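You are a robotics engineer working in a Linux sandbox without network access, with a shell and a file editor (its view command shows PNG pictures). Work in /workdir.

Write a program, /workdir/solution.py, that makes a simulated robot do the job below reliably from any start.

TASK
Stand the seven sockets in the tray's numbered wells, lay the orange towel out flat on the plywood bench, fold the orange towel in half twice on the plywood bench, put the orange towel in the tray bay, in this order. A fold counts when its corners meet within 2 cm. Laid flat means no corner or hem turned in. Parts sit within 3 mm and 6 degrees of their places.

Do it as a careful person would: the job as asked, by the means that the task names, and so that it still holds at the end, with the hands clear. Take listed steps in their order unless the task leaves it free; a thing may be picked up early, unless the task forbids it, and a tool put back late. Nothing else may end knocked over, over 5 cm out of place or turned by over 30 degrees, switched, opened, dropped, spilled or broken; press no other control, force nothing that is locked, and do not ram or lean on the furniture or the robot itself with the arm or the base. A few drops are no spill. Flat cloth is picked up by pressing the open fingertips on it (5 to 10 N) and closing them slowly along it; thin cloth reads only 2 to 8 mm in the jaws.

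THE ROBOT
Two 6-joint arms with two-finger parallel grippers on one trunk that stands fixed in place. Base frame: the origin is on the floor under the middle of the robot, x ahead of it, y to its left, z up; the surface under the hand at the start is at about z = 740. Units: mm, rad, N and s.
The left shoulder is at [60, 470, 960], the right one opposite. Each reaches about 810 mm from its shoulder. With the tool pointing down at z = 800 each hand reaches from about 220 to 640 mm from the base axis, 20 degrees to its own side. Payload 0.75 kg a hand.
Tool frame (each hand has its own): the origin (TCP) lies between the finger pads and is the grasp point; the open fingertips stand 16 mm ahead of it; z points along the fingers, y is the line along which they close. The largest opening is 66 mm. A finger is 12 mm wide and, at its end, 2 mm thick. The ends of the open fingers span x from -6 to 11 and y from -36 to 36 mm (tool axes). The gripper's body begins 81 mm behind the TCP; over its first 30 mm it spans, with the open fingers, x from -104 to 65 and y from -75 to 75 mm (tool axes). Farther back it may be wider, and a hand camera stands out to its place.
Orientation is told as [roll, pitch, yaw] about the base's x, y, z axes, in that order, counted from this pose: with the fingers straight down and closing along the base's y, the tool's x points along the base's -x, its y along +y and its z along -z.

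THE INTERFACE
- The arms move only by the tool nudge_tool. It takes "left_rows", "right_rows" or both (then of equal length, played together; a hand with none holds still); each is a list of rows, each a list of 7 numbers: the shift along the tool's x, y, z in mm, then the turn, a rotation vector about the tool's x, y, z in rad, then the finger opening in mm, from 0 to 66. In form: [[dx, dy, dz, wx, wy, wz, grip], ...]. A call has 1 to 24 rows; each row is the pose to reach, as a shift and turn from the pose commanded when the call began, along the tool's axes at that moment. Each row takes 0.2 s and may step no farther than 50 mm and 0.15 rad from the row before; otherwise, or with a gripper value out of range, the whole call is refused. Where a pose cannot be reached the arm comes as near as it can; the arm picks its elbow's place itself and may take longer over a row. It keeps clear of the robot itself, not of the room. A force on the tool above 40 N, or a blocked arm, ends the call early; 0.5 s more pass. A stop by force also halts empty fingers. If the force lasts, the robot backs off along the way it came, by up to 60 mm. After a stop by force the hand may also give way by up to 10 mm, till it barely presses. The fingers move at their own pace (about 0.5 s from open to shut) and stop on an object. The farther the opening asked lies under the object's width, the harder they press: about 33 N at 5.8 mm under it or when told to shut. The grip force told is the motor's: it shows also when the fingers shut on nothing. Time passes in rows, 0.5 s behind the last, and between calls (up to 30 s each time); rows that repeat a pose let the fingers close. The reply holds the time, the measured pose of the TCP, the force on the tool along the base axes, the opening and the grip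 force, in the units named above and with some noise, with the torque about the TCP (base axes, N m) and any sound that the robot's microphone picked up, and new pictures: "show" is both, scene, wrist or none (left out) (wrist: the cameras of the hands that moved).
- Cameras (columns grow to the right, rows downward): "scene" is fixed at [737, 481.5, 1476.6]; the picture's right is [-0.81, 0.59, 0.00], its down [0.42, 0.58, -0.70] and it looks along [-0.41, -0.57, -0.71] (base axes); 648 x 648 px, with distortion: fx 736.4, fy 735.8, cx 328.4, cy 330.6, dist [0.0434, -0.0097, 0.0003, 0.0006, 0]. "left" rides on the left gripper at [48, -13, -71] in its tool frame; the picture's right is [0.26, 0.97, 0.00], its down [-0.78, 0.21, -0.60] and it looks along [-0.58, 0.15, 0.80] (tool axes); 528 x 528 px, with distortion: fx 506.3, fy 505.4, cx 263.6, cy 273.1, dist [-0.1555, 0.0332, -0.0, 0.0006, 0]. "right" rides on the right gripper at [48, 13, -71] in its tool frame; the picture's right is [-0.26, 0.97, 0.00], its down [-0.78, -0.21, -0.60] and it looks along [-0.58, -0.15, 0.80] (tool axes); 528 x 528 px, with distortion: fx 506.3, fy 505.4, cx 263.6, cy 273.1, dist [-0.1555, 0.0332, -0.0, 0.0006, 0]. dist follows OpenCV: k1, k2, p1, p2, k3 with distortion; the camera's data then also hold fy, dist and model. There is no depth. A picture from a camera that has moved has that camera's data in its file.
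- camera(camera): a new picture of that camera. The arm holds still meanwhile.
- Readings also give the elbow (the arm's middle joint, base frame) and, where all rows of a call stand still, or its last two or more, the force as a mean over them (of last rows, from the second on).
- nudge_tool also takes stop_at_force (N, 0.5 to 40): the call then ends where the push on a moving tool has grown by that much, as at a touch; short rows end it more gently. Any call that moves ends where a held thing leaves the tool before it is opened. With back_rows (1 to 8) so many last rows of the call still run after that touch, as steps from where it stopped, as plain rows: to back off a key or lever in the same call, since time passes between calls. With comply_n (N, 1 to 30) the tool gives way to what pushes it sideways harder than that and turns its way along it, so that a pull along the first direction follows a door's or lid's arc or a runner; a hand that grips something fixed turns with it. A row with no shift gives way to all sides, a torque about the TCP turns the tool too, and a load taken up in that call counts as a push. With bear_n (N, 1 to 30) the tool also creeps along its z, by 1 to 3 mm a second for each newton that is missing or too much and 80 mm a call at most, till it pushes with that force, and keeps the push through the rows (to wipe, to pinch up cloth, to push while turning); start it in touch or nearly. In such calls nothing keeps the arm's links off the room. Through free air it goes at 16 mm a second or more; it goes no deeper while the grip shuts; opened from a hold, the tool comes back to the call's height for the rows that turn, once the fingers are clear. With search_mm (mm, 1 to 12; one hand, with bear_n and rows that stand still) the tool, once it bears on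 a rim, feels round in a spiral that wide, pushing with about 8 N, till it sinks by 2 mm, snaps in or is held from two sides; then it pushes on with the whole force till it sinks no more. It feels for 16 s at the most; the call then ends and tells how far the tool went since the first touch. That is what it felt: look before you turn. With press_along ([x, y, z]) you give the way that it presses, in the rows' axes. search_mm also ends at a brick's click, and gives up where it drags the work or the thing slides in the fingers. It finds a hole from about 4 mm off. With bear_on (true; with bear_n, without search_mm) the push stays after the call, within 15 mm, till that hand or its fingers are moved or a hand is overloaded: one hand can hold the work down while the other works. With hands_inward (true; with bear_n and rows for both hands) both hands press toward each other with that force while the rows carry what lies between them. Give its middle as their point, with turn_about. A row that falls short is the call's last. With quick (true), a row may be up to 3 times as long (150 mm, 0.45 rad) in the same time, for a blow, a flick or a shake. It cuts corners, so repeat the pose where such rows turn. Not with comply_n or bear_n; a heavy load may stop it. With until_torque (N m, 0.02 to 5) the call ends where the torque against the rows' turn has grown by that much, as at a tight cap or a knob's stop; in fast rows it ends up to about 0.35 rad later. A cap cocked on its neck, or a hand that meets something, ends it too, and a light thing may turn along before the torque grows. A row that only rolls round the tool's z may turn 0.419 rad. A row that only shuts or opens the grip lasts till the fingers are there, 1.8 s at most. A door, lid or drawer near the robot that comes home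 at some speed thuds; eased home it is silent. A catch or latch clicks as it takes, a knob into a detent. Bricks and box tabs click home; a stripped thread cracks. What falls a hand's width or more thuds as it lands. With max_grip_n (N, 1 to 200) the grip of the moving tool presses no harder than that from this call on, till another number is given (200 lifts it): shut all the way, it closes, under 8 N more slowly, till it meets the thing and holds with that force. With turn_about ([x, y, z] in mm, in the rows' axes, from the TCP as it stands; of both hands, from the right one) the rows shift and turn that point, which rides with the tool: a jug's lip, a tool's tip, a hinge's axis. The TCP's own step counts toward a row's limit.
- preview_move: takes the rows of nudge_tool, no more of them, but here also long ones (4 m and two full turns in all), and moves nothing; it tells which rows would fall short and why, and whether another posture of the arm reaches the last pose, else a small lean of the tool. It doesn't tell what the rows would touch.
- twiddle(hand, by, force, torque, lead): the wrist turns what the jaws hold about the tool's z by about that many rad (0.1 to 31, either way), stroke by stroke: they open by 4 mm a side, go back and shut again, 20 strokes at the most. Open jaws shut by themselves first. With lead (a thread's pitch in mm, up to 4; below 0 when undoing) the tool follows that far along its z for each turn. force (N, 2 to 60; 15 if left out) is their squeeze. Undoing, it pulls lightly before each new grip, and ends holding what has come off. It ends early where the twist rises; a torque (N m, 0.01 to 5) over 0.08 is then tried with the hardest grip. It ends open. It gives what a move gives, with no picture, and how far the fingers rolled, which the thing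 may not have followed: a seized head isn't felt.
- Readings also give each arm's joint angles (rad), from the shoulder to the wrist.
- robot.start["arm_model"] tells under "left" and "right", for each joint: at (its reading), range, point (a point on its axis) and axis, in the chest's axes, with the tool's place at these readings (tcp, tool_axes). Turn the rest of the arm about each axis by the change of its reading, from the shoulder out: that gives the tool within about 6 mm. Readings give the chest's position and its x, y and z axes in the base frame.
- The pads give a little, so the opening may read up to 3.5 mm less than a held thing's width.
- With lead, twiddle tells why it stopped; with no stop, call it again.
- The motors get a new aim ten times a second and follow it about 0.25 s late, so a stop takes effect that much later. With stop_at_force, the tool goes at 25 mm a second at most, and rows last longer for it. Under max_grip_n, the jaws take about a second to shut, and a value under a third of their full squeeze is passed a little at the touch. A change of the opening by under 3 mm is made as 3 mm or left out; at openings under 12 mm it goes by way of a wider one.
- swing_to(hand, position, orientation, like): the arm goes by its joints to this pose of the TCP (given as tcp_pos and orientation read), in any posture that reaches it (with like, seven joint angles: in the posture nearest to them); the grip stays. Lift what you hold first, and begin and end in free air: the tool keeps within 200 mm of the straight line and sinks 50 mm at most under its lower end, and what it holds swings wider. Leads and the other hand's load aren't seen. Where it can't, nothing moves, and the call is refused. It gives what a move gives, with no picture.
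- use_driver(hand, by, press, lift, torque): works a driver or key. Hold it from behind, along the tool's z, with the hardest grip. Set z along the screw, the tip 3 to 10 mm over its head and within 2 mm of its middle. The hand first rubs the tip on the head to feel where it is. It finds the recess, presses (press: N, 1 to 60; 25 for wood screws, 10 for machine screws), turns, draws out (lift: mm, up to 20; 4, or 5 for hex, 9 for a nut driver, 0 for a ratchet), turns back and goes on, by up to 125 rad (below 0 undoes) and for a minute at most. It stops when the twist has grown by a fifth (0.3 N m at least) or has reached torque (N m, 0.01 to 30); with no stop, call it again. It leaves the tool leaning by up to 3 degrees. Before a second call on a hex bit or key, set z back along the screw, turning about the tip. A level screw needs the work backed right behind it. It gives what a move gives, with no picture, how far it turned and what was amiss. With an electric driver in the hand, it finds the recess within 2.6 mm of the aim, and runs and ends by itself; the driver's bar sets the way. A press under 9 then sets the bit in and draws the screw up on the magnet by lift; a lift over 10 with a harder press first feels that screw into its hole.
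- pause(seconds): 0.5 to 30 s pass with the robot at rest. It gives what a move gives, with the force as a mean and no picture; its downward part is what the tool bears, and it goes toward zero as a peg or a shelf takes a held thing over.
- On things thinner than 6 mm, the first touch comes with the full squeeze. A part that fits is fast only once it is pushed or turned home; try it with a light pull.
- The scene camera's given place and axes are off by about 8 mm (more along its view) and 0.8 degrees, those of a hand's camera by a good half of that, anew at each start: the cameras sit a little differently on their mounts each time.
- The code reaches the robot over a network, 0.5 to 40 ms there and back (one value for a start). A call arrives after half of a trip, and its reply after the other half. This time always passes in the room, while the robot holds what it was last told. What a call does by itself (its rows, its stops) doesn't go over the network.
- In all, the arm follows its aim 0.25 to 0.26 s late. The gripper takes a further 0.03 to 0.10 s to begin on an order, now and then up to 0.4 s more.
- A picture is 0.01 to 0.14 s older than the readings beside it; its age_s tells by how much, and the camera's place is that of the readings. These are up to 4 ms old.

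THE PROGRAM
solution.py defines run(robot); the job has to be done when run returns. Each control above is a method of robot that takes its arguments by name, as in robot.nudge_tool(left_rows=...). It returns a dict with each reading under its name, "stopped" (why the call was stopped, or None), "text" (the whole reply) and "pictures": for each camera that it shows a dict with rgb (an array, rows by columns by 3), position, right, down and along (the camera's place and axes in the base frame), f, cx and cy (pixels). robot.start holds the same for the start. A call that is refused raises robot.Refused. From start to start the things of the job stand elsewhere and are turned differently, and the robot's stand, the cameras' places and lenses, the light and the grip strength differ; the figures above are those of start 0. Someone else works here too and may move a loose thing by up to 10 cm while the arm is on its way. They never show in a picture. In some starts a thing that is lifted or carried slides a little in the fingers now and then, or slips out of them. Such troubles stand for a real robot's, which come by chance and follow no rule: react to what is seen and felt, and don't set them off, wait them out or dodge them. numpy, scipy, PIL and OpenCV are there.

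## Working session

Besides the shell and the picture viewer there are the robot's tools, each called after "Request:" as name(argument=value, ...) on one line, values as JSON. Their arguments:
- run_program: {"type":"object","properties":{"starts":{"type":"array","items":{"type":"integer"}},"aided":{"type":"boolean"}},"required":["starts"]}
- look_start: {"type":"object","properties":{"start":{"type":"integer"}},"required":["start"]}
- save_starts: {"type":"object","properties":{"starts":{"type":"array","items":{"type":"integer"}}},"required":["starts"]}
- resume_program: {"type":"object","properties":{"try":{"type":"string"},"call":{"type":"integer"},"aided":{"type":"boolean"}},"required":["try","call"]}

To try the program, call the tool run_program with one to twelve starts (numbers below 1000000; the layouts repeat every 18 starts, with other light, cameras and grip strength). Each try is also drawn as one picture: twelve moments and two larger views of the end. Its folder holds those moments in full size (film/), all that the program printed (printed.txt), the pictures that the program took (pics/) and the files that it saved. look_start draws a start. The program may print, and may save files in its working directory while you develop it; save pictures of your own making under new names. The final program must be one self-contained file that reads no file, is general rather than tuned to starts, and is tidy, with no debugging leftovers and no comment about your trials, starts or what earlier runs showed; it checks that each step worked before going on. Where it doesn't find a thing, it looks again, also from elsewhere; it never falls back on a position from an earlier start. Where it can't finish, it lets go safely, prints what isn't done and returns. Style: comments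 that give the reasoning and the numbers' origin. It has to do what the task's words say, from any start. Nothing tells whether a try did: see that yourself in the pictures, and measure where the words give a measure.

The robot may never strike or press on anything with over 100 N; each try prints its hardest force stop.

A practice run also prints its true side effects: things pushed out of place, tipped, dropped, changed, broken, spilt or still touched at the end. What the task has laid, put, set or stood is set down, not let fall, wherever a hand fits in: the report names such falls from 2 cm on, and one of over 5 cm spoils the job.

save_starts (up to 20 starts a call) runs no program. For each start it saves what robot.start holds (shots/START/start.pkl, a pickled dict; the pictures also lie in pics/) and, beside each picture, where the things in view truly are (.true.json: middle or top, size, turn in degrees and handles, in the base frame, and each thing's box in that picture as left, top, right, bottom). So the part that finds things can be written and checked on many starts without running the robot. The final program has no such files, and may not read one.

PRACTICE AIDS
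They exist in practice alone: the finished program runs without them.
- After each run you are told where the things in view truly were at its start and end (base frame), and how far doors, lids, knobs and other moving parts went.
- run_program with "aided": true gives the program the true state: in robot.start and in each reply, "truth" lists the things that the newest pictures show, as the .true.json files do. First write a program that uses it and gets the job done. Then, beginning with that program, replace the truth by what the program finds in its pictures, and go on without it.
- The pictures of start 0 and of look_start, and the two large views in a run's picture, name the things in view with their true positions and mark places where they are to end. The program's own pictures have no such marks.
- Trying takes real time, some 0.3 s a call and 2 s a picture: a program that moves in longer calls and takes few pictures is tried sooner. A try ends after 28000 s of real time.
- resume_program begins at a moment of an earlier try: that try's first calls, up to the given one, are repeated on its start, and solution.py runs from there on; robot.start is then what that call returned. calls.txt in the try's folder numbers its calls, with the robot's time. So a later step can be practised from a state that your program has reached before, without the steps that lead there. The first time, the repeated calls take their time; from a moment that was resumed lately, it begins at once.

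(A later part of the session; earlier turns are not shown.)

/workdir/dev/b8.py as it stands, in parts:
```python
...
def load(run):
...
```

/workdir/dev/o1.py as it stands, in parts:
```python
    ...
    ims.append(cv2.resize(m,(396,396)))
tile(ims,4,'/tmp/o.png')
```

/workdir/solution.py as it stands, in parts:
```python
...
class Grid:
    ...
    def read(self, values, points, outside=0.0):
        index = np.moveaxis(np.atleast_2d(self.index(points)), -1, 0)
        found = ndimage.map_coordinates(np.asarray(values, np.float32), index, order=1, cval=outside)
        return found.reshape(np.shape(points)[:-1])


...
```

Request:
run_program(starts=[344,374,379,400,423,291,438,458,478,498,520,539])

```text
start 344: the program ran to its end; ended at 874 s after 453 calls; force stops 0; side effects: none; picture: runs/065_start344/film.png
truly, at the start (base frame, mm): eleven millimetre socket middle [325.0, -57.0, 758.0], turned 30.0 degrees; thirteen millimetre socket middle [354.0, 191.0, 759.0], turned 61.0 degrees; fifteen millimetre socket middle [308.0, 195.0, 760.0], turned 0.0 degrees; seventeen millimetre socket middle [377.0, 263.0, 760.0], turned -69.0 degrees; nineteen millimetre socket middle [338.0, 6.0, 761.0], turned 1.0 degrees; twenty-two millimetre socket middle [383.0, 71.0, 762.0], turned 100.0 degrees; twenty-four millimetre socket middle [395.0, -58.0, 762.0], turned -160.0 degrees; orange towel middle [556.0, -116.0, 761.0], its own corners [[589.0, -135.0, 743.0], [633.0, -26.0, 743.0], [396.0, -119.0, 745.0], [583.0, -251.0, 743.0]], 27% lying open; plywood bench top [650.0, 10.0, 740.0], turned 90.0 degrees; tray bay top [577.0, 173.0, 748.0], turned -90.0 degrees; call-out tray middle [552.0, 173.0, 760.0], turned -90.0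 degrees; red tape gun middle [509.0, 419.0, 769.0], turned 2.0 degrees
truly, at the end (base frame, mm): eleven millimetre socket middle [452.0, 294.0, 766.0], turned 68.0 degrees; thirteen millimetre socket middle [452.0, 264.0, 767.0], turned 47.0 degrees; fifteen millimetre socket middle [452.0, 229.0, 768.0], turned 18.0 degrees; seventeen millimetre socket middle [452.0, 192.0, 768.0], turned -98.0 degrees; nineteen millimetre socket middle [452.0, 151.0, 769.0], turned 26.0 degrees; twenty-two millimetre socket middle [452.0, 109.0, 770.0], turned 94.0 degrees; twenty-four millimetre socket middle [452.0, 63.0, 770.0], turned -145.0 degrees; orange towel middle [569.0, 178.0, 760.0], its own corners [[493.0, 276.0, 766.0], [506.0, 289.0, 762.0], [508.0, 291.0, 756.0], [500.0, 283.0, 751.0]], 27% lying open; plywood bench top [650.0, 10.0, 740.0], turned 90.0 degrees; tray bay top [577.0, 173.0, 748.0], turned -90.0 degrees; red tape gun middle [509.0, 419.0, 769.0], turned 2.0 degrees; blue t-shirt middle [526.0, -593.0, 768.0], its own corners (two of the hem, then the upper outer ends) [[441.0, -594.0, 741.0], [552.0, -556.0, 741.0], [425.0, -733.0, 748.0], [479.0, -472.0, 741.0]], the middle of its top edge [669.0, -657.0, 742.0], 21% lying open; brown carton right wall middle [505.0, 590.0, 744.0], turned to 2.0 degrees (shut 90.0, open 0.0); brown carton back wall middle [505.0, 625.0, 751.0], turned to 178.0 degrees (shut 90.0, open 0.0); call-out tray middle [552.0, 173.0, 760.0], turned -90.0 degrees
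truly, parts that move: brown carton back wall turns from 90 (shut) to 0 (open) degrees: 178 at the start, 178 to 178 on the way, 178 at the end; brown carton back top flap turns from 90 (shut) to 0 (open) degrees: 0 at the start, 0 to 0 on the way, 0 at the end; brown carton back bottom flap turns from 90 (shut) to 0 (open) degrees: 0 at the start, 0 to 0 on the way, 0 at the end; brown carton right bottom flap turns from 90 (shut) to 0 (open) degrees: -0 at the start, -0 to -0 on the way, -0 at the end; brown carton right wall turns from 90 (shut) to 0 (open) degrees: 2 at the start, 2 to 2 on the way, 2 at the end; brown carton right top flap turns from 90 (shut) to 0 (open) degrees: -0 at the start, -0 to -0 on the way, -0 at the end
Done: the sockets stand in their wells, and the towel lies in the bay with its corners within about 16 mm.

start 374: the program ran to its end; ended at 1349 s after 666 calls; force stops 0; side effects: none; picture: runs/065_start374/film.png
truly, at the start (base frame, mm): eleven millimetre socket middle [377.0, 102.0, 758.0], turned 56.0 degrees; thirteen millimetre socket middle [387.0, 185.0, 759.0], turned -31.0 degrees; fifteen millimetre socket middle [321.0, 271.0, 760.0], turned 59.0 degrees; seventeen millimetre socket middle [376.0, 300.0, 760.0], turned -86.0 degrees; nineteen millimetre socket middle [375.0, 234.0, 761.0], turned 54.0 degrees; twenty-two millimetre socket middle [373.0, 20.0, 762.0], turned 173.0 degrees; twenty-four millimetre socket middle [362.0, -93.0, 762.0], turned 26.0 degrees; orange towel middle [566.0, -155.0, 761.0], its own corners [[597.0, -184.0, 743.0], [659.0, -86.0, 743.0], [406.0, -155.0, 744.0], [588.0, -283.0, 743.0]], 27% lying open; plywood bench top [650.0, 10.0, 740.0],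 turned 90.0 degrees; tray bay top [577.0, 173.0, 748.0], turned -90.0 degrees; call-out tray middle [552.0, 173.0, 760.0], turned -90.0 degrees; red tape gun middle [509.0, 419.0, 769.0], turned 2.0 degrees
truly, at the end (base frame, mm): eleven millimetre socket middle [453.0, 297.0, 766.0], turned 70.0 degrees; thirteen millimetre socket middle [454.0, 265.0, 767.0], turned -18.0 degrees; fifteen millimetre socket middle [453.0, 232.0, 768.0], turned 36.0 degrees; seventeen millimetre socket middle [453.0, 195.0, 768.0], turned -93.0 degrees; nineteen millimetre socket middle [453.0, 155.0, 769.0], turned 54.0 degrees; twenty-two millimetre socket middle [454.0, 111.0, 770.0], turned 173.0 degrees; twenty-four millimetre socket middle [453.0, 65.0, 770.0], turned 43.0 degrees; orange towel middle [574.0, 181.0, 760.0], its own corners [[505.0, 291.0, 754.0], [501.0, 281.0, 752.0], [506.0, 278.0, 777.0], [507.0, 294.0, 763.0]], 26% lying open; plywood bench top [650.0, 10.0, 740.0], turned 90.0 degrees; tray bay top [578.0, 175.0, 748.0], turned -90.0 degrees; red tape gun middle [509.0, 419.0, 769.0], turned 2.0 degrees; brown carton right bottom flap middle [420.0, 590.0, 744.0], turned to -0.0 degrees (shut 90.0, open 0.0); brown carton right wall middle [505.0, 590.0, 744.0], turned to 2.0 degrees (shut 90.0, open 0.0); blue t-shirt middle [526.0, -593.0, 768.0], its own corners (two of the hem, then the upper outer ends) [[441.0, -594.0, 741.0], [552.0, -556.0, 741.0], [425.0, -733.0, 748.0], [481.0, -469.0, 741.0]], the middle of its top edge [669.0, -657.0, 742.0], 21% lying open; brown carton back wall middle [505.0, 625.0, 751.0], turned to 178.0 degrees (shut 90.0, open 0.0); call-out tray middle [553.0, 175.0, 760.0], turned -90.0 degrees
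truly, parts that move: brown carton back top flap turns from 90 (shut) to 0 (open) degrees: 0 at the start, 0 to 0 on the way, 0 at the end; brown carton back bottom flap turns from 90 (shut) to 0 (open) degrees: 0 at the start, 0 to 0 on the way, 0 at the end; brown carton back wall turns from 90 (shut) to 0 (open) degrees: 178 at the start, 178 to 178 on the way, 178 at the end; brown carton right bottom flap turns from 90 (shut) to 0 (open) degrees: -0 at the start, -0 to -0 on the way, -0 at the end; brown carton right wall turns from 90 (shut) to 0 (open) degrees: 2 at the start, 2 to 2 on the way, 2 at the end; brown carton right top flap turns from 90 (shut) to 0 (open) degrees: -0 at the start, -0 to -0 on the way, -0 at the end
Beginning the towel again after 684 s: folded, its corners lie about 19 mm apart.
Done: the sockets stand in their wells, and the towel lies in the bay with its corners within about 16 mm.

start 379: the program ran to its end; ended at 3391 s after 1593 calls; force stops 0; side effects: none; picture: runs/065_start379/film.png
truly, at the start (base frame, mm): eleven millimetre socket middle [325.0, -152.0, 758.0], turned 41.0 degrees; thirteen millimetre socket middle [272.0, 320.0, 759.0], turned -174.0 degrees; fifteen millimetre socket middle [273.0, 426.0, 760.0], turned 55.0 degrees; seventeen millimetre socket middle [322.0, 289.0, 760.0], turned 128.0 degrees; nineteen millimetre socket middle [371.0, 16.0, 761.0], turned -147.0 degrees; twenty-two millimetre socket middle [329.0, 212.0, 762.0], turned 25.0 degrees; twenty-four millimetre socket middle [307.0, 53.0, 762.0], turned 67.0 degrees; orange towel middle [518.0, -94.0, 760.0], its own corners [[552.0, -121.0, 743.0], [616.0, -29.0, 743.0], [364.0, -40.0, 743.0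], [504.0, -233.0, 749.0]], 28% lying open; plywood bench top [600.0, 60.0, 740.0], turned 90.0 degrees; tray bay top [527.0, 223.0, 748.0], turned -90.0 degrees; call-out tray middle [502.0, 223.0, 760.0], turned -90.0 degrees; red tape gun middle [459.0, 469.0, 769.0], turned 2.0 degrees
truly, at the end (base frame, mm): eleven millimetre socket middle [402.0, 345.0, 766.0], turned 70.0 degrees; thirteen millimetre socket middle [402.0, 312.0, 767.0], turned -165.0 degrees; fifteen millimetre socket middle [404.0, 280.0, 768.0], turned 8.0 degrees; seventeen millimetre socket middle [402.0, 241.0, 768.0], turned 127.0 degrees; nineteen millimetre socket middle [402.0, 201.0, 769.0], turned -127.0 degrees; twenty-two millimetre socket middle [402.0, 159.0, 770.0], turned -94.0 degrees; twenty-four millimetre socket middle [402.0, 113.0, 770.0], turned 91.0 degrees; orange towel middle [518.0, 223.0, 761.0], its own corners [[448.0, 328.0, 761.0], [450.0, 326.0, 778.0], [443.0, 322.0, 751.0], [453.0, 333.0, 754.0]], 25% lying open; plywood bench top [600.0, 60.0, 740.0], turned 90.0 degrees; tray bay top [528.0, 223.0, 748.0], turned -90.0 degrees; red tape gun middle [459.0, 469.0, 769.0], turned 2.0 degrees; blue t-shirt middle [477.0, -542.0, 768.0], its own corners (two of the hem, then the upper outer ends) [[391.0, -544.0, 741.0], [502.0, -506.0, 741.0], [375.0, -683.0, 748.0], [436.0, -413.0, 741.0]], the middle of its top edge [619.0, -607.0, 742.0], 21% lying open; call-out tray middle [502.0, 223.0, 760.0], turned -90.0 degrees; brown carton right bottom flap middle [370.0, 640.0, 744.0], turned to -0.0 degrees (shut 90.0, open 0.0); brown carton right wall middle [455.0, 640.0, 744.0], turned to 2.0 degrees (shut 90.0, open 0.0); brown carton back bottom flap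 middle [366.0, 675.0, 751.0], turned to 0.0 degrees (shut 90.0, open 0.0)
truly, parts that move: brown carton right bottom flap turns from 90 (shut) to 0 (open) degrees: -0 at the start, -0 to -0 on the way, -0 at the end; brown carton right wall turns from 90 (shut) to 0 (open) degrees: 2 at the start, 2 to 2 on the way, 2 at the end; brown carton back bottom flap turns from 90 (shut) to 0 (open) degrees: 0 at the start, 0 to 0 on the way, 0 at the end; brown carton back wall turns from 90 (shut) to 0 (open) degrees: 178 at the start, 178 to 178 on the way, 178 at the end; brown carton back top flap turns from 90 (shut) to 0 (open) degrees: 0 at the start, 0 to 0 on the way, 0 at the end; brown carton right top flap turns from 90 (shut) to 0 (open) degrees: -0 at the start, -0 to -0 on the way, -0 at the end
Beginning the towel again after 862 s: folded, its corners lie about 28 mm apart.
Beginning the towel again after 1397 s: folded, its corners lie about 24 mm apart.
Beginning the towel again after 2122 s: in the bay, its corners lie about 20 mm apart.
Beginning the towel again after 2907 s: folded, its corners lie about 20 mm apart.
Done: the sockets stand in their wells, and the towel lies in the bay with its corners within about 11 mm.

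start 400: the program ran to its end; ended at 1675 s after 804 calls; force stops 0; side effects: none; picture: runs/065_start400/film.png
truly, at the start (base frame, mm): eleven millimetre socket middle [400.0, 27.0, 758.0], turned -14.0 degrees; thirteen millimetre socket middle [331.0, 235.0, 759.0], turned -43.0 degrees; fifteen millimetre socket middle [314.0, 100.0, 760.0], turned 10.0 degrees; seventeen millimetre socket middle [333.0, 284.0, 760.0], turned -132.0 degrees; nineteen millimetre socket middle [271.0, 298.0, 761.0], turned 128.0 degrees; twenty-two millimetre socket middle [335.0, -129.0, 762.0], turned -111.0 degrees; twenty-four millimetre socket middle [305.0, 41.0, 762.0], turned -142.0 degrees; orange towel middle [539.0, -111.0, 763.0], its own corners [[574.0, -138.0, 743.0], [617.0, -24.0, 743.0], [381.0, -112.0, 744.0], [555.0, -238.0, 743.0]], 25% lying open; plywood bench top [600.0, 60.0, 740.0], turned 90.0 degrees; tray bay top [527.0, 223.0, 748.0], turned -90.0 degrees; call-out tray middle [502.0, 223.0, 760.0], turned -90.0 degrees; red tape gun middle [459.0, 469.0, 769.0], turned 2.0 degrees; brown carton right wall middle [455.0, 640.0, 744.0], turned to 2.0 degrees (shut 90.0, open 0.0); brown carton right bottom flap middle [370.0, 640.0, 744.0], turned to -0.0 degrees (shut 90.0, open 0.0)
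truly, at the end (base frame, mm): eleven millimetre socket middle [402.0, 344.0, 766.0], turned 17.0 degrees; thirteen millimetre socket middle [403.0, 313.0, 767.0], turned -60.0 degrees; fifteen millimetre socket middle [402.0, 279.0, 768.0], turned 39.0 degrees; seventeen millimetre socket middle [403.0, 242.0, 768.0], turned -155.0 degrees; nineteen millimetre socket middle [402.0, 201.0, 769.0], turned 133.0 degrees; twenty-two millimetre socket middle [402.0, 159.0, 770.0], turned -97.0 degrees; twenty-four millimetre socket middle [402.0, 113.0, 770.0], turned -123.0 degrees; orange towel middle [522.0, 231.0, 762.0], its own corners [[444.0, 319.0, 769.0], [445.0, 329.0, 761.0], [446.0, 329.0, 753.0], [438.0, 310.0, 751.0]], 25% lying open; plywood bench top [600.0, 60.0, 740.0], turned 90.0 degrees; tray bay top [527.0, 223.0, 748.0], turned -90.0 degrees; red tape gun middle [459.0, 469.0, 769.0], turned 2.0 degrees; blue t-shirt middle [476.0, -543.0, 768.0], its own corners (two of the hem, then the upper outer ends) [[391.0, -544.0, 741.0], [502.0, -506.0, 741.0], [375.0, -683.0, 748.0], [429.0, -422.0, 741.0]], the middle of its top edge [619.0, -607.0, 742.0], 21% lying open; call-out tray middle [502.0, 223.0, 760.0], turned -90.0 degrees; brown carton right bottom flap middle [370.0, 640.0, 744.0], turned to -0.0 degrees (shut 90.0, open 0.0); brown carton right wall middle [455.0, 640.0, 744.0], turned to 2.0 degrees (shut 90.0, open 0.0); brown carton back bottom flap middle [366.0, 675.0, 751.0], turned to 0.0 degrees (shut 90.0, open 0.0)
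truly, parts that move: brown carton right wall turns from 90 (shut) to 0 (open) degrees: 2 at the start, 2 to 2 on the way, 2 at the end; brown carton right bottom flap turns from 90 (shut) to 0 (open) degrees: -0 at the start, -0 to -0 on the way, -0 at the end; brown carton back bottom flap turns from 90 (shut) to 0 (open) degrees: 0 at the start, 0 to 0 on the way, 0 at the end; brown carton right top flap turns from 90 (shut) to 0 (open) degrees: -0 at the start, -0 to -0 on the way, -0 at the end; brown carton back wall turns from 90 (shut) to 0 (open) degrees: 178 at the start, 178 to 178 on the way, 178 at the end
Beginning the towel again after 683 s: folded, its corners lie about 24 mm apart.
Done: the sockets stand in their wells, and the towel lies in the bay with its corners within about 14 mm.

start 423: the program ran to its end; ended at 3108 s after 1376 calls; force stops 1, the hardest at 40 N; side effects: none; picture: runs/065_start423/film.png
truly, at the start (base frame, mm): eleven millimetre socket middle [320.0, -47.0, 758.0], turned -1.0 degrees; thirteen millimetre socket middle [351.0, 20.0, 759.0], turned 75.0 degrees; fifteen millimetre socket middle [319.0, 305.0, 760.0], turned -106.0 degrees; seventeen millimetre socket middle [293.0, 234.0, 760.0], turned 136.0 degrees; nineteen millimetre socket middle [329.0, 135.0, 761.0], turned -87.0 degrees; twenty-two millimetre socket middle [328.0, 79.0, 762.0], turned -101.0 degrees; twenty-four millimetre socket middle [336.0, -106.0, 762.0], turned -81.0 degrees; orange towel middle [520.0, -82.0, 762.0], its own corners [[561.0, -103.0, 743.0], [600.0, 9.0, 743.0], [377.0, -105.0, 744.0], [582.0, -200.0, 743.0]], 25% lying open; plywood bench top [600.0, 60.0, 740.0], turned 90.0 degrees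; tray bay top [527.0, 223.0, 748.0], turned -90.0 degrees; call-out tray middle [502.0, 223.0, 760.0], turned -90.0 degrees; red tape gun middle [459.0, 469.0, 769.0], turned 2.0 degrees
truly, at the end (base frame, mm): eleven millimetre socket middle [402.0, 345.0, 766.0], turned 39.0 degrees; thirteen millimetre socket middle [402.0, 314.0, 767.0], turned 71.0 degrees; fifteen millimetre socket middle [402.0, 278.0, 768.0], turned -106.0 degrees; seventeen millimetre socket middle [403.0, 243.0, 768.0], turned 129.0 degrees; nineteen millimetre socket middle [402.0, 202.0, 769.0], turned -73.0 degrees; twenty-two millimetre socket middle [402.0, 159.0, 770.0], turned -98.0 degrees; twenty-four millimetre socket middle [402.0, 113.0, 770.0], turned -60.0 degrees; orange towel middle [527.0, 232.0, 760.0], its own corners [[450.0, 336.0, 756.0], [447.0, 333.0, 751.0], [460.0, 328.0, 772.0], [460.0, 338.0, 762.0]], 26% lying open; plywood bench top [600.0, 60.0, 740.0], turned 90.0 degrees; tray bay top [527.0, 223.0, 748.0], turned -90.0 degrees; red tape gun middle [459.0, 469.0, 769.0], turned 2.0 degrees; blue t-shirt middle [476.0, -543.0, 768.0], its own corners (two of the hem, then the upper outer ends) [[391.0, -544.0, 741.0], [502.0, -506.0, 741.0], [375.0, -683.0, 748.0], [429.0, -422.0, 741.0]], the middle of its top edge [619.0, -607.0, 742.0], 21% lying open; call-out tray middle [502.0, 223.0, 760.0], turned -90.0 degrees; brown carton right bottom flap middle [370.0, 640.0, 744.0], turned to -0.0 degrees (shut 90.0, open 0.0); brown carton back bottom flap middle [366.0, 675.0, 751.0], turned to 0.0 degrees (shut 90.0, open 0.0); brown carton right wall middle [455.0, 640.0, 744.0], turned to 2.0 degrees (shut 90.0, open 0.0)
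truly, parts that move: brown carton right bottom flap turns from 90 (shut) to 0 (open) degrees: -0 at the start, -0 to -0 on the way, -0 at the end; brown carton right wall turns from 90 (shut) to 0 (open) degrees: 2 at the start, 2 to 2 on the way, 2 at the end; brown carton back bottom flap turns from 90 (shut) to 0 (open) degrees: 0 at the start, 0 to 0 on the way, 0 at the end; brown carton right top flap turns from 90 (shut) to 0 (open) degrees: -0 at the start, -0 to -0 on the way, -0 at the end; brown carton back wall turns from 90 (shut) to 0 (open) degrees: 178 at the start, 178 to 178 on the way, 178 at the end
Beginning the towel again after 825 s: folded, its corners lie about 19 mm apart.
Beginning the towel again after 1682 s: the first fold's corners stay about 23 mm apart.
Beginning the towel again after 2220 s: folded, its corners lie about 21 mm apart.
Done: the sockets stand in their wells, and the towel lies in the bay with its corners within about 15 mm.

start 291: the program ran to its end; ended at 1519 s after 753 calls; force stops 0; side effects: none; picture: runs/065_start291/film.png
truly, at the start (base frame, mm): eleven millimetre socket middle [291.0, 93.0, 758.0], turned -165.0 degrees; thirteen millimetre socket middle [324.0, 54.0, 759.0], turned 177.0 degrees; fifteen millimetre socket middle [271.0, 303.0, 760.0], turned -110.0 degrees; seventeen millimetre socket middle [333.0, 156.0, 760.0], turned -46.0 degrees; nineteen millimetre socket middle [320.0, 232.0, 761.0], turned 81.0 degrees; twenty-two millimetre socket middle [316.0, -2.0, 762.0], turned -114.0 degrees; twenty-four millimetre socket middle [359.0, -68.0, 762.0], turned -68.0 degrees; orange towel middle [504.0, -214.0, 760.0], its own corners [[540.0, -242.0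, 743.0], [603.0, -150.0, 743.0], [352.0, -153.0, 743.0], [487.0, -349.0, 749.0]], 28% lying open; plywood bench top [600.0, -40.0, 740.0], turned 90.0 degrees; tray bay top [527.0, 123.0, 748.0], turned -90.0 degrees; call-out tray middle [502.0, 123.0, 760.0], turned -90.0 degrees; red tape gun middle [459.0, 369.0, 769.0], turned 2.0 degrees; brown carton right bottom flap middle [370.0, 540.0, 744.0], turned to -0.0 degrees (shut 90.0, open 0.0); brown carton right wall middle [455.0, 540.0, 744.0], turned to 2.0 degrees (shut 90.0, open 0.0)
truly, at the end (base frame, mm): eleven millimetre socket middle [403.0, 245.0, 766.0], turned -123.0 degrees; thirteen millimetre socket middle [403.0, 214.0, 767.0], turned -162.0 degrees; fifteen millimetre socket middle [403.0, 179.0, 768.0], turned -126.0 degrees; seventeen millimetre socket middle [402.0, 144.0, 768.0], turned -110.0 degrees; nineteen millimetre socket middle [402.0, 104.0, 769.0], turned 75.0 degrees; twenty-two millimetre socket middle [402.0, 60.0, 770.0], turned -104.0 degrees; twenty-four millimetre socket middle [402.0, 13.0, 770.0], turned -58.0 degrees; orange towel middle [517.0, 124.0, 761.0], its own corners [[455.0, 228.0, 767.0], [465.0, 245.0, 761.0], [464.0, 242.0, 755.0], [459.0, 234.0, 751.0]], 26% lying open; plywood bench top [600.0, -40.0, 740.0], turned 90.0 degrees; tray bay top [528.0, 124.0, 748.0], turned -90.0 degrees; red tape gun middle [459.0, 369.0, 769.0], turned 2.0 degrees; brown carton right bottom flap middle [370.0, 540.0, 744.0], turned to -0.0 degrees (shut 90.0, open 0.0); brown carton back bottom flap middle [366.0, 575.0, 751.0], turned to 0.0 degrees (shut 90.0, open 0.0); brown carton right wall middle [455.0, 540.0, 744.0], turned to 2.0 degrees (shut 90.0, open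 0.0); brown carton back wall middle [455.0, 575.0, 751.0], turned to 178.0 degrees (shut 90.0, open 0.0); brown carton right top flap middle [540.0, 540.0, 744.0], turned to -0.0 degrees (shut 90.0, open 0.0)
truly, parts that move: brown carton right bottom flap turns from 90 (shut) to 0 (open) degrees: -0 at the start, -0 to -0 on the way, -0 at the end; brown carton right wall turns from 90 (shut) to 0 (open) degrees: 2 at the start, 2 to 2 on the way, 2 at the end; brown carton back bottom flap turns from 90 (shut) to 0 (open) degrees: 0 at the start, 0 to 0 on the way, 0 at the end; brown carton back wall turns from 90 (shut) to 0 (open) degrees: 178 at the start, 178 to 178 on the way, 178 at the end; brown carton right top flap turns from 90 (shut) to 0 (open) degrees: -0 at the start, -0 to -0 on the way, -0 at the end
Beginning the towel again after 793 s: in the bay, its corners lie about 25 mm apart.
Done: the sockets stand in their wells, and the towel lies in the bay with its corners within about 18 mm.

start 438: the program ran to its end; ended at 1510 s after 732 calls; force stops 0; side effects: none; picture: runs/065_start438/film.png
truly, at the start (base frame, mm): eleven millimetre socket middle [309.0, 125.0, 758.0], turned 42.0 degrees; thirteen millimetre socket middle [276.0, 412.0, 759.0], turned 93.0 degrees; fifteen millimetre socket middle [382.0, 35.0, 760.0], turned -45.0 degrees; seventeen millimetre socket middle [333.0, 316.0, 760.0], turned 82.0 degrees; nineteen millimetre socket middle [279.0, 198.0, 761.0], turned -52.0 degrees; twenty-two millimetre socket middle [443.0, 23.0, 762.0], turned 6.0 degrees; twenty-four millimetre socket middle [322.0, 60.0, 762.0], turned -122.0 degrees; orange towel middle [549.0, -105.0, 760.0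], its own corners [[587.0, -119.0, 743.0], [613.0, -9.0, 743.0], [396.0, -135.0, 744.0], [596.0, -236.0, 743.0]], 26% lying open; plywood bench top [600.0, 60.0, 740.0], turned 90.0 degrees; tray bay top [527.0, 223.0, 748.0], turned -90.0 degrees; call-out tray middle [502.0, 223.0, 760.0], turned -90.0 degrees; red tape gun middle [459.0, 469.0, 769.0], turned 2.0 degrees; brown carton right wall middle [455.0, 640.0, 744.0], turned to 2.0 degrees (shut 90.0, open 0.0); brown carton right top flap middle [540.0, 640.0, 744.0], turned to -0.0 degrees (shut 90.0, open 0.0); brown carton right bottom flap middle [370.0, 640.0, 744.0], turned to -0.0 degrees (shut 90.0, open 0.0); brown carton back wall middle [455.0, 675.0, 751.0], turned to 178.0 degrees (shut 90.0, open 0.0)
truly, at the end (base frame, mm): eleven millimetre socket middle [402.0, 345.0, 766.0], turned 69.0 degrees; thirteen millimetre socket middle [403.0, 313.0, 767.0], turned 52.0 degrees; fifteen millimetre socket middle [402.0, 280.0, 768.0], turned -17.0 degrees; seventeen millimetre socket middle [403.0, 243.0, 768.0], turned 47.0 degrees; nineteen millimetre socket middle [402.0, 202.0, 769.0], turned -37.0 degrees; twenty-two millimetre socket middle [402.0, 159.0, 770.0], turned 7.0 degrees; twenty-four millimetre socket middle [402.0, 113.0, 770.0], turned -106.0 degrees; orange towel middle [522.0, 229.0, 761.0], its own corners [[451.0, 328.0, 770.0], [456.0, 339.0, 763.0], [457.0, 342.0, 756.0], [457.0, 337.0, 751.0]], 26% lying open; plywood bench top [600.0, 60.0, 740.0], turned 90.0 degrees; tray bay top [528.0, 223.0, 748.0], turned -90.0 degrees; red tape gun middle [459.0, 469.0, 769.0], turned 2.0 degrees; blue t-shirt middle [476.0, -543.0, 768.0], its own corners (two of the hem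, then the upper outer ends) [[391.0, -544.0, 741.0], [502.0, -506.0, 741.0], [375.0, -683.0, 748.0], [429.0, -422.0, 741.0]], the middle of its top edge [619.0, -607.0, 742.0], 21% lying open; call-out tray middle [502.0, 223.0, 760.0], turned -90.0 degrees; brown carton right bottom flap middle [370.0, 640.0, 744.0], turned to -0.0 degrees (shut 90.0, open 0.0); brown carton right wall middle [455.0, 640.0, 744.0], turned to 2.0 degrees (shut 90.0, open 0.0); brown carton back bottom flap middle [366.0, 675.0, 751.0], turned to 0.0 degrees (shut 90.0, open 0.0)
truly, parts that move: brown carton right wall turns from 90 (shut) to 0 (open) degrees: 2 at the start, 2 to 2 on the way, 2 at the end; brown carton right top flap turns from 90 (shut) to 0 (open) degrees: -0 at the start, -0 to -0 on the way, -0 at the end; brown carton right bottom flap turns from 90 (shut) to 0 (open) degrees: -0 at the start, -0 to -0 on the way, -0 at the end; brown carton back wall turns from 90 (shut) to 0 (open) degrees: 178 at the start, 178 to 178 on the way, 178 at the end; brown carton back bottom flap turns from 90 (shut) to 0 (open) degrees: 0 at the start, 0 to 0 on the way, 0 at the end; brown carton back top flap turns from 90 (shut) to 0 (open) degrees: 0 at the start, 0 to 0 on the way, 0 at the end
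Beginning the towel again after 805 s: folded, its corners lie about 56 mm apart.
Done: the sockets stand in their wells, and the towel lies in the bay with its corners within about 16 mm.

start 458: the program ran to its end; ended at 1010 s after 532 calls; force stops 0; side effects: none; picture: runs/065_start458/film.png
truly, at the start (base frame, mm): eleven millimetre socket middle [273.0, -187.0, 758.0], turned -107.0 degrees; thirteen millimetre socket middle [301.0, 139.0, 759.0], turned -90.0 degrees; fifteen millimetre socket middle [334.0, 213.0, 760.0], turned 82.0 degrees; seventeen millimetre socket middle [317.0, 271.0, 760.0], turned -90.0 degrees; nineteen millimetre socket middle [297.0, 68.0, 761.0], turned 46.0 degrees; twenty-two millimetre socket middle [444.0, -63.0, 762.0], turned -17.0 degrees; twenty-four millimetre socket middle [294.0, -115.0, 762.0], turned -125.0 degrees; orange towel middle [514.0, -196.0, 758.0], its own corners [[562.0, -204.0, 743.0], [588.0, -92.0, 743.0], [367.0, -216.0, 744.0], [551.0, -346.0, 743.0]], 32% lying open; plywood bench top [600.0, -40.0, 740.0], turned 90.0 degrees; tray bay top [527.0, 123.0, 748.0], turned -90.0 degrees; call-out tray middle [502.0, 123.0, 760.0], turned -90.0 degrees; red tape gun middle [459.0, 369.0, 769.0], turned 2.0 degrees
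truly, at the end (base frame, mm): eleven millimetre socket middle [401.0, 244.0, 766.0], turned -75.0 degrees; thirteen millimetre socket middle [401.0, 213.0, 767.0], turned -62.0 degrees; fifteen millimetre socket middle [402.0, 178.0, 768.0], turned 89.0 degrees; seventeen millimetre socket middle [401.0, 141.0, 768.0], turned -100.0 degrees; nineteen millimetre socket middle [401.0, 102.0, 769.0], turned 66.0 degrees; twenty-two millimetre socket middle [402.0, 57.0, 770.0], turned -3.0 degrees; twenty-four millimetre socket middle [402.0, 12.0, 770.0], turned -109.0 degrees; orange towel middle [517.0, 129.0, 760.0], its own corners [[458.0, 239.0, 767.0], [455.0, 241.0, 760.0], [459.0, 241.0, 754.0], [449.0, 230.0, 752.0]], 26% lying open; plywood bench top [600.0, -40.0, 740.0], turned 90.0 degrees; tray bay top [527.0, 123.0, 748.0], turned -90.0 degrees; red tape gun middle [459.0, 369.0, 769.0], turned 2.0 degrees; brown carton right bottom flap middle [370.0, 540.0, 744.0], turned to -0.0 degrees (shut 90.0, open 0.0); brown carton back bottom flap middle [366.0, 575.0, 751.0], turned to 0.0 degrees (shut 90.0, open 0.0); brown carton right wall middle [455.0, 540.0, 744.0], turned to 2.0 degrees (shut 90.0, open 0.0); brown carton back wall middle [455.0, 575.0, 751.0], turned to 178.0 degrees (shut 90.0, open 0.0); brown carton right top flap middle [540.0, 540.0, 744.0], turned to -0.0 degrees (shut 90.0, open 0.0)
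truly, parts that move: brown carton right bottom flap turns from 90 (shut) to 0 (open) degrees: -0 at the start, -0 to -0 on the way, -0 at the end; brown carton back bottom flap turns from 90 (shut) to 0 (open) degrees: 0 at the start, 0 to 0 on the way, 0 at the end; brown carton right wall turns from 90 (shut) to 0 (open) degrees: 2 at the start, 2 to 2 on the way, 2 at the end; brown carton back wall turns from 90 (shut) to 0 (open) degrees: 178 at the start, 178 to 178 on the way, 178 at the end; brown carton right top flap turns from 90 (shut) to 0 (open) degrees: -0 at the start, -0 to -0 on the way, -0 at the end
Done: the sockets stand in their wells, and the towel lies in the bay with its corners within about 10 mm.

start 478: the program ran to its end; ended at 893 s after 524 calls; force stops 0; side effects: none; picture: runs/065_start478/film.png
truly, at the start (base frame, mm): eleven millimetre socket middle [319.0, -75.0, 758.0], turned -55.0 degrees; thirteen millimetre socket middle [319.0, 265.0, 759.0], turned 94.0 degrees; fifteen millimetre socket middle [305.0, 184.0, 760.0], turned -41.0 degrees; seventeen millimetre socket middle [323.0, 118.0, 760.0], turned -57.0 degrees; nineteen millimetre socket middle [372.0, -279.0, 761.0], turned 113.0 degrees; twenty-two millimetre socket middle [297.0, 41.0, 762.0], turned 96.0 degrees; twenty-four millimetre socket middle [387.0, -66.0, 762.0], turned -8.0 degrees; orange towel middle [520.0, -220.0, 760.0], its own corners [[554.0, -254.0, 743.0], [607.0, -150.0, 743.0], [361.0, -212.0, 744.0], [531.0, -360.0, 743.0]], 28% lying open; plywood bench top [600.0, -40.0, 740.0], turned 90.0 degrees; tray bay top [527.0, 123.0, 748.0], turned -90.0 degrees; call-out tray middle [502.0, 123.0,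 760.0], turned -90.0 degrees; red tape gun middle [459.0, 369.0, 769.0], turned 2.0 degrees
truly, at the end (base frame, mm): eleven millimetre socket middle [402.0, 246.0, 766.0], turned -18.0 degrees; thirteen millimetre socket middle [402.0, 215.0, 767.0], turned 71.0 degrees; fifteen millimetre socket middle [402.0, 180.0, 768.0], turned -30.0 degrees; seventeen millimetre socket middle [402.0, 144.0, 768.0], turned -105.0 degrees; nineteen millimetre socket middle [402.0, 104.0, 769.0], turned 124.0 degrees; twenty-two millimetre socket middle [401.0, 61.0, 770.0], turned 105.0 degrees; twenty-four millimetre socket middle [401.0, 14.0, 770.0], turned 0.0 degrees; orange towel middle [521.0, 126.0, 761.0], its own corners [[458.0, 228.0, 768.0], [462.0, 243.0, 764.0], [470.0, 245.0, 755.0], [465.0, 239.0, 751.0]], 25% lying open; plywood bench top [600.0, -40.0, 740.0], turned 90.0 degrees; tray bay top [527.0, 124.0, 748.0], turned -90.0 degrees; red tape gun middle [459.0, 369.0, 769.0], turned 2.0 degrees; brown carton right bottom flap middle [370.0, 540.0, 744.0], turned to -0.0 degrees (shut 90.0, open 0.0); brown carton back bottom flap middle [366.0, 575.0, 751.0], turned to 0.0 degrees (shut 90.0, open 0.0); brown carton right wall middle [455.0, 540.0, 744.0], turned to 2.0 degrees (shut 90.0, open 0.0); brown carton back wall middle [455.0, 575.0, 751.0], turned to 178.0 degrees (shut 90.0, open 0.0); blue t-shirt middle [476.0, -643.0, 768.0], its own corners (two of the hem, then the upper outer ends) [[391.0, -644.0, 741.0], [502.0, -606.0, 741.0], [375.0, -783.0, 748.0], [429.0, -522.0, 741.0]], the middle of its top edge [619.0, -707.0, 742.0], 21% lying open
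truly, parts that move: brown carton right bottom flap turns from 90 (shut) to 0 (open) degrees: -0 at the start, -0 to -0 on the way, -0 at the end; brown carton back bottom flap turns from 90 (shut) to 0 (open) degrees: 0 at the start, 0 to 0 on the way, 0 at the end; brown carton back wall turns from 90 (shut) to 0 (open) degrees: 178 at the start, 178 to 178 on the way, 178 at the end; brown carton back top flap turns from 90 (shut) to 0 (open) degrees: 0 at the start, 0 to 0 on the way, 0 at the end; brown carton right wall turns from 90 (shut) to 0 (open) degrees: 2 at the start, 2 to 2 on the way, 2 at the end; brown carton front bottom flap turns from 90 (shut) to 0 (open) degrees: 0 at the start, 0 to 0 on the way, 0 at the end; brown carton right top flap turns from 90 (shut) to 0 (open) degrees: -0 at the start, -0 to -0 on the way, -0 at the end
Done: the sockets stand in their wells, and the towel lies in the bay with its corners within about 17 mm.

start 498: the program ran to its end; ended at 798 s after 446 calls; force stops 0; side effects: none; picture: runs/065_start498/film.png
truly, at the start (base frame, mm): eleven millimetre socket middle [275.0, 27.0, 758.0], turned -63.0 degrees; thirteen millimetre socket middle [288.0, -163.0, 759.0], turned 158.0 degrees; fifteen millimetre socket middle [314.0, 212.0, 760.0], turned 65.0 degrees; seventeen millimetre socket middle [295.0, 272.0, 760.0], turned -81.0 degrees; nineteen millimetre socket middle [278.0, 149.0, 761.0], turned -111.0 degrees; twenty-two millimetre socket middle [335.0, 159.0, 762.0], turned 3.0 degrees; twenty-four millimetre socket middle [376.0, -77.0, 762.0], turned -151.0 degrees; orange towel middle [515.0, -183.0, 760.0], its own corners [[551.0, -208.0, 743.0], [595.0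, -101.0, 743.0], [357.0, -209.0, 744.0], [552.0, -319.0, 743.0]], 27% lying open; plywood bench top [600.0, -40.0, 740.0], turned 90.0 degrees; tray bay top [527.0, 123.0, 748.0], turned -90.0 degrees; call-out tray middle [502.0, 123.0, 760.0], turned -90.0 degrees; red tape gun middle [458.0, 369.0, 769.0], turned 2.0 degrees; brown carton right bottom flap middle [370.0, 540.0, 744.0], turned to -0.0 degrees (shut 90.0, open 0.0); brown carton right wall middle [455.0, 540.0, 744.0], turned to 2.0 degrees (shut 90.0, open 0.0)
truly, at the end (base frame, mm): eleven millimetre socket middle [402.0, 245.0, 766.0], turned -10.0 degrees; thirteen millimetre socket middle [402.0, 214.0, 767.0], turned 164.0 degrees; fifteen millimetre socket middle [402.0, 180.0, 768.0], turned 75.0 degrees; seventeen millimetre socket middle [402.0, 143.0, 768.0], turned -97.0 degrees; nineteen millimetre socket middle [403.0, 101.0, 769.0], turned -104.0 degrees; twenty-two millimetre socket middle [402.0, 60.0, 770.0], turned -18.0 degrees; twenty-four millimetre socket middle [402.0, 13.0, 770.0], turned -143.0 degrees; orange towel middle [519.0, 127.0, 762.0], its own corners [[464.0, 235.0, 768.0], [465.0, 244.0, 762.0], [466.0, 240.0, 757.0], [460.0, 242.0, 751.0]], 26% lying open; plywood bench top [600.0, -40.0, 740.0], turned 90.0 degrees; tray bay top [527.0, 123.0, 748.0], turned -90.0 degrees; red tape gun middle [458.0, 369.0, 769.0], turned 2.0 degrees; brown carton right bottom flap middle [370.0, 540.0, 744.0], turned to -0.0 degrees (shut 90.0, open 0.0); brown carton back bottom flap middle [366.0, 575.0, 751.0], turned to 0.0 degrees (shut 90.0, open 0.0); brown carton right wall middle [455.0, 540.0, 744.0], turned to 2.0 degrees (shut 90.0, open 0.0); brown carton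 back wall middle [455.0, 575.0, 751.0], turned to 178.0 degrees (shut 90.0, open 0.0); brown carton right top flap middle [540.0, 540.0, 744.0], turned to -0.0 degrees (shut 90.0, open 0.0)
truly, parts that move: brown carton right bottom flap turns from 90 (shut) to 0 (open) degrees: -0 at the start, -0 to -0 on the way, -0 at the end; brown carton right wall turns from 90 (shut) to 0 (open) degrees: 2 at the start, 2 to 2 on the way, 2 at the end; brown carton back bottom flap turns from 90 (shut) to 0 (open) degrees: 0 at the start, 0 to 0 on the way, 0 at the end; brown carton back wall turns from 90 (shut) to 0 (open) degrees: 178 at the start, 178 to 178 on the way, 178 at the end; brown carton right top flap turns from 90 (shut) to 0 (open) degrees: -0 at the start, -0 to -0 on the way, -0 at the end; brown carton back top flap turns from 90 (shut) to 0 (open) degrees: 0 at the start, 0 to 0 on the way, 0 at the end
Done: the sockets stand in their wells, and the towel lies in the bay with its corners within about 14 mm.

start 520: the program ran to its end; ended at 872 s after 490 calls; force stops 0; side effects: none; picture: runs/065_start520/film.png
truly, at the start (base frame, mm): eleven millimetre socket middle [304.0, 14.0, 758.0], turned -152.0 degrees; thirteen millimetre socket middle [381.0, -65.0, 759.0], turned -107.0 degrees; fifteen millimetre socket middle [328.0, 258.0, 760.0], turned -125.0 degrees; seventeen millimetre socket middle [331.0, 199.0, 760.0], turned 32.0 degrees; nineteen millimetre socket middle [292.0, 139.0, 761.0], turned 61.0 degrees; twenty-two millimetre socket middle [440.0, -87.0, 762.0], turned -82.0 degrees; twenty-four millimetre socket middle [323.0, -68.0, 762.0], turned -69.0 degrees; orange towel middle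 [515.0, -188.0, 758.0], its own corners [[561.0, -195.0, 743.0], [587.0, -86.0, 743.0], [370.0, -212.0, 744.0], [558.0, -349.0, 743.0]], 31% lying open; plywood bench top [600.0, -40.0, 740.0], turned 90.0 degrees; tray bay top [527.0, 123.0, 748.0], turned -90.0 degrees; call-out tray middle [502.0, 123.0, 760.0], turned -90.0 degrees; red tape gun middle [459.0, 369.0, 769.0], turned 2.0 degrees
truly, at the end (base frame, mm): eleven millimetre socket middle [395.0, 251.0, 766.0], turned -131.0 degrees; thirteen millimetre socket middle [396.0, 219.0, 767.0], turned -80.0 degrees; fifteen millimetre socket middle [396.0, 185.0, 768.0], turned -158.0 degrees; seventeen millimetre socket middle [397.0, 148.0, 768.0], turned 36.0 degrees; nineteen millimetre socket middle [396.0, 108.0, 769.0], turned 75.0 degrees; twenty-two millimetre socket middle [398.0, 63.0, 770.0], turned -47.0 degrees; twenty-four millimetre socket middle [398.0, 18.0, 770.0], turned -58.0 degrees; orange towel middle [511.0, 134.0, 762.0], its own corners [[469.0, 251.0, 766.0], [456.0, 252.0, 761.0], [467.0, 252.0, 753.0], [456.0, 243.0, 751.0]], 25% lying open; plywood bench top [600.0, -40.0, 740.0], turned 90.0 degrees; tray bay top [521.0, 130.0, 748.0], turned -90.0 degrees; red tape gun middle [460.0, 369.0, 769.0], turned -6.0 degrees; brown carton right bottom flap middle [370.0, 540.0, 744.0], turned to -0.0 degrees (shut 90.0, open 0.0); brown carton back bottom flap middle [366.0, 575.0, 751.0], turned to 0.0 degrees (shut 90.0, open 0.0); brown carton right wall middle [455.0, 540.0, 744.0], turned to 2.0 degrees (shut 90.0, open 0.0); brown carton back wall middle [455.0, 575.0, 751.0], turned to 178.0 degrees (shut 90.0, open 0.0); brown carton right top flap middle [540.0, 540.0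, 744.0], turned to -0.0 degrees (shut 90.0, open 0.0)
truly, parts that move: brown carton right bottom flap turns from 90 (shut) to 0 (open) degrees: -0 at the start, -0 to -0 on the way, -0 at the end; brown carton back bottom flap turns from 90 (shut) to 0 (open) degrees: 0 at the start, 0 to 0 on the way, 0 at the end; brown carton right wall turns from 90 (shut) to 0 (open) degrees: 2 at the start, 2 to 2 on the way, 2 at the end; brown carton back wall turns from 90 (shut) to 0 (open) degrees: 178 at the start, 178 to 178 on the way, 178 at the end; brown carton right top flap turns from 90 (shut) to 0 (open) degrees: -0 at the start, -0 to -0 on the way, -0 at the end
Done: the sockets stand in their wells, and the towel lies in the bay with its corners within about 14 mm.

start 539: the program ran to its end; ended at 2008 s after 954 calls; force stops 0; side effects: none; picture: runs/065_start539/film.png
truly, at the start (base frame, mm): eleven millimetre socket middle [306.0, 227.0, 758.0], turned -43.0 degrees; thirteen millimetre socket middle [331.0, 153.0, 759.0], turned 135.0 degrees; fifteen millimetre socket middle [369.0, 108.0, 760.0], turned 160.0 degrees; seventeen millimetre socket middle [351.0, 281.0, 760.0], turned 50.0 degrees; nineteen millimetre socket middle [387.0, 205.0, 761.0], turned -93.0 degrees; twenty-two millimetre socket middle [451.0, -28.0, 762.0], turned -107.0 degrees; twenty-four millimetre socket middle [380.0, -19.0, 762.0], turned 94.0 degrees; orange towel middle [528.0, -179.0, 761.0], its own corners [[562.0, -213.0, 743.0], [616.0, -110.0, 743.0], [382.0, -196.0, 744.0], [573.0, -309.0, 743.0]], 26% lying open; plywood bench top [650.0, 10.0, 740.0], turned 90.0 degrees; tray bay top [577.0, 173.0, 748.0], turned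 -90.0 degrees; call-out tray middle [552.0, 173.0, 760.0], turned -90.0 degrees; red tape gun middle [509.0, 419.0, 769.0], turned 2.0 degrees
truly, at the end (base frame, mm): eleven millimetre socket middle [453.0, 294.0, 766.0], turned -44.0 degrees; thirteen millimetre socket middle [453.0, 263.0, 767.0], turned 154.0 degrees; fifteen millimetre socket middle [452.0, 229.0, 768.0], turned 149.0 degrees; seventeen millimetre socket middle [452.0, 192.0, 768.0], turned 48.0 degrees; nineteen millimetre socket middle [452.0, 151.0, 769.0], turned -87.0 degrees; twenty-two millimetre socket middle [452.0, 109.0, 770.0], turned -100.0 degrees; twenty-four millimetre socket middle [452.0, 63.0, 770.0], turned 105.0 degrees; orange towel middle [570.0, 172.0, 761.0], its own corners [[504.0, 280.0, 751.0], [513.0, 289.0, 754.0], [517.0, 286.0, 761.0], [515.0, 279.0, 773.0]], 26% lying open; plywood bench top [650.0, 10.0, 740.0], turned 90.0 degrees; tray bay top [578.0, 173.0, 748.0], turned -90.0 degrees; red tape gun middle [509.0, 419.0, 769.0], turned 2.0 degrees; blue t-shirt middle [526.0, -593.0, 768.0], its own corners (two of the hem, then the upper outer ends) [[441.0, -594.0, 741.0], [552.0, -556.0, 741.0], [425.0, -733.0, 748.0], [479.0, -472.0, 741.0]], the middle of its top edge [669.0, -657.0, 742.0], 21% lying open; brown carton right wall middle [505.0, 590.0, 744.0], turned to 2.0 degrees (shut 90.0, open 0.0); brown carton back wall middle [505.0, 625.0, 751.0], turned to 178.0 degrees (shut 90.0, open 0.0); call-out tray middle [552.0, 173.0, 760.0], turned -90.0 degrees
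truly, parts that move: brown carton back bottom flap turns from 90 (shut) to 0 (open) degrees: 0 at the start, 0 to 0 on the way, 0 at the end; brown carton back wall turns from 90 (shut) to 0 (open) degrees: 178 at the start, 178 to 178 on the way, 178 at the end; brown carton right bottom flap turns from 90 (shut) to 0 (open) degrees: -0 at the start, -0 to -0 on the way, -0 at the end; brown carton right wall turns from 90 (shut) to 0 (open) degrees: 2 at the start, 2 to 2 on the way, 2 at the end; brown carton right top flap turns from 90 (shut) to 0 (open) degrees: -0 at the start, -0 to -0 on the way, -0 at the end
Beginning the towel again after 694 s: the first fold's corners stay about 21 mm apart.
Beginning the towel again after 1508 s: folded, its corners lie about 19 mm apart.
Done: the sockets stand in their wells, and the towel lies in the bay with its corners within about 15 mm.
```

```bash
cd /workdir && cp solution.py solution_065.py && cat > dev/u.py <<'E'
import glob,re,json,cv2,numpy as np,os
def pics(run):
    d=f'/workdir/runs/{run}'
    ts=[float(l.split()[1]) for l in open(d+'/calls.txt') if 'camera' in l]
    fs=sorted((f for f in glob.glob(d+'/pics/*.png') if not os.path.basename(f).startswith('000')),key=lambda f:int(os.path.basename(f).split('_')[0]))
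    assert len(ts)==len(fs),(len(ts),len(fs))
    return list(zip(ts,fs))
def rect(f,z,half=110,k=1.8,centre=None):
    j=json.load(open(f[:-4]+'.json')); im=cv2.imread(f)
    pos=np.array(j['position']); A=np.array([j['right'],j['down'],j['along']])
    ray=A.T@np.array([0,-0.12,1]); c=pos+ray*(z-pos[2])/ray[2] if centre is None else centre
    g=np.arange(-half,half,1/k); X,Y=np.meshgrid(-g,-g,indexing='ij'); P=np.stack([c[0]+X,c[1]+Y,0*X+z],-1)
    L=((P-pos)@A.T).reshape(-1,3)
    px,_=cv2.projectPoints(L,np.zeros(3),np.zeros(3),np.array([[j['f'],0,j['cx']],[0,j['fy'],j['cy']],[0,0,1.]]),np.array(j['dist'],float))
    px=px.reshape(*X.shape,2).astype(np.float32)
    return cv2.remap(im,px[...,0],px[...,1],cv2.INTER_CUBIC)
E
cd dev && python3 - <<'E'
from u import *
ims=[]
for s in (374,379,400,423,438,539,291):
    run=f'065_start{s}'; P=pics(run)
    for m in re.finditer(r'after (\d+) s: (.*)',open(f'../runs/{run}/printed.txt').read()):
        t=float(m[1]); f=[f for tt,f in P if tt<=t+0.6][-1]
        im=rect(f,764,88,1.8); cv2.putText(im,f'{s} {t:.0f} {m[2][:7]} {m[2][-12:-6]}',(4,16),0,.55,(255,255,0),2); ims.append(im)
while len(ims)%5: ims.append(ims[0]*0)
cv2.imwrite('/tmp/o.png',np.vstack([np.hstack(ims[i:i+5]) for i in range(0,len(ims),5)]))
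E
```

```text
(no output)
```

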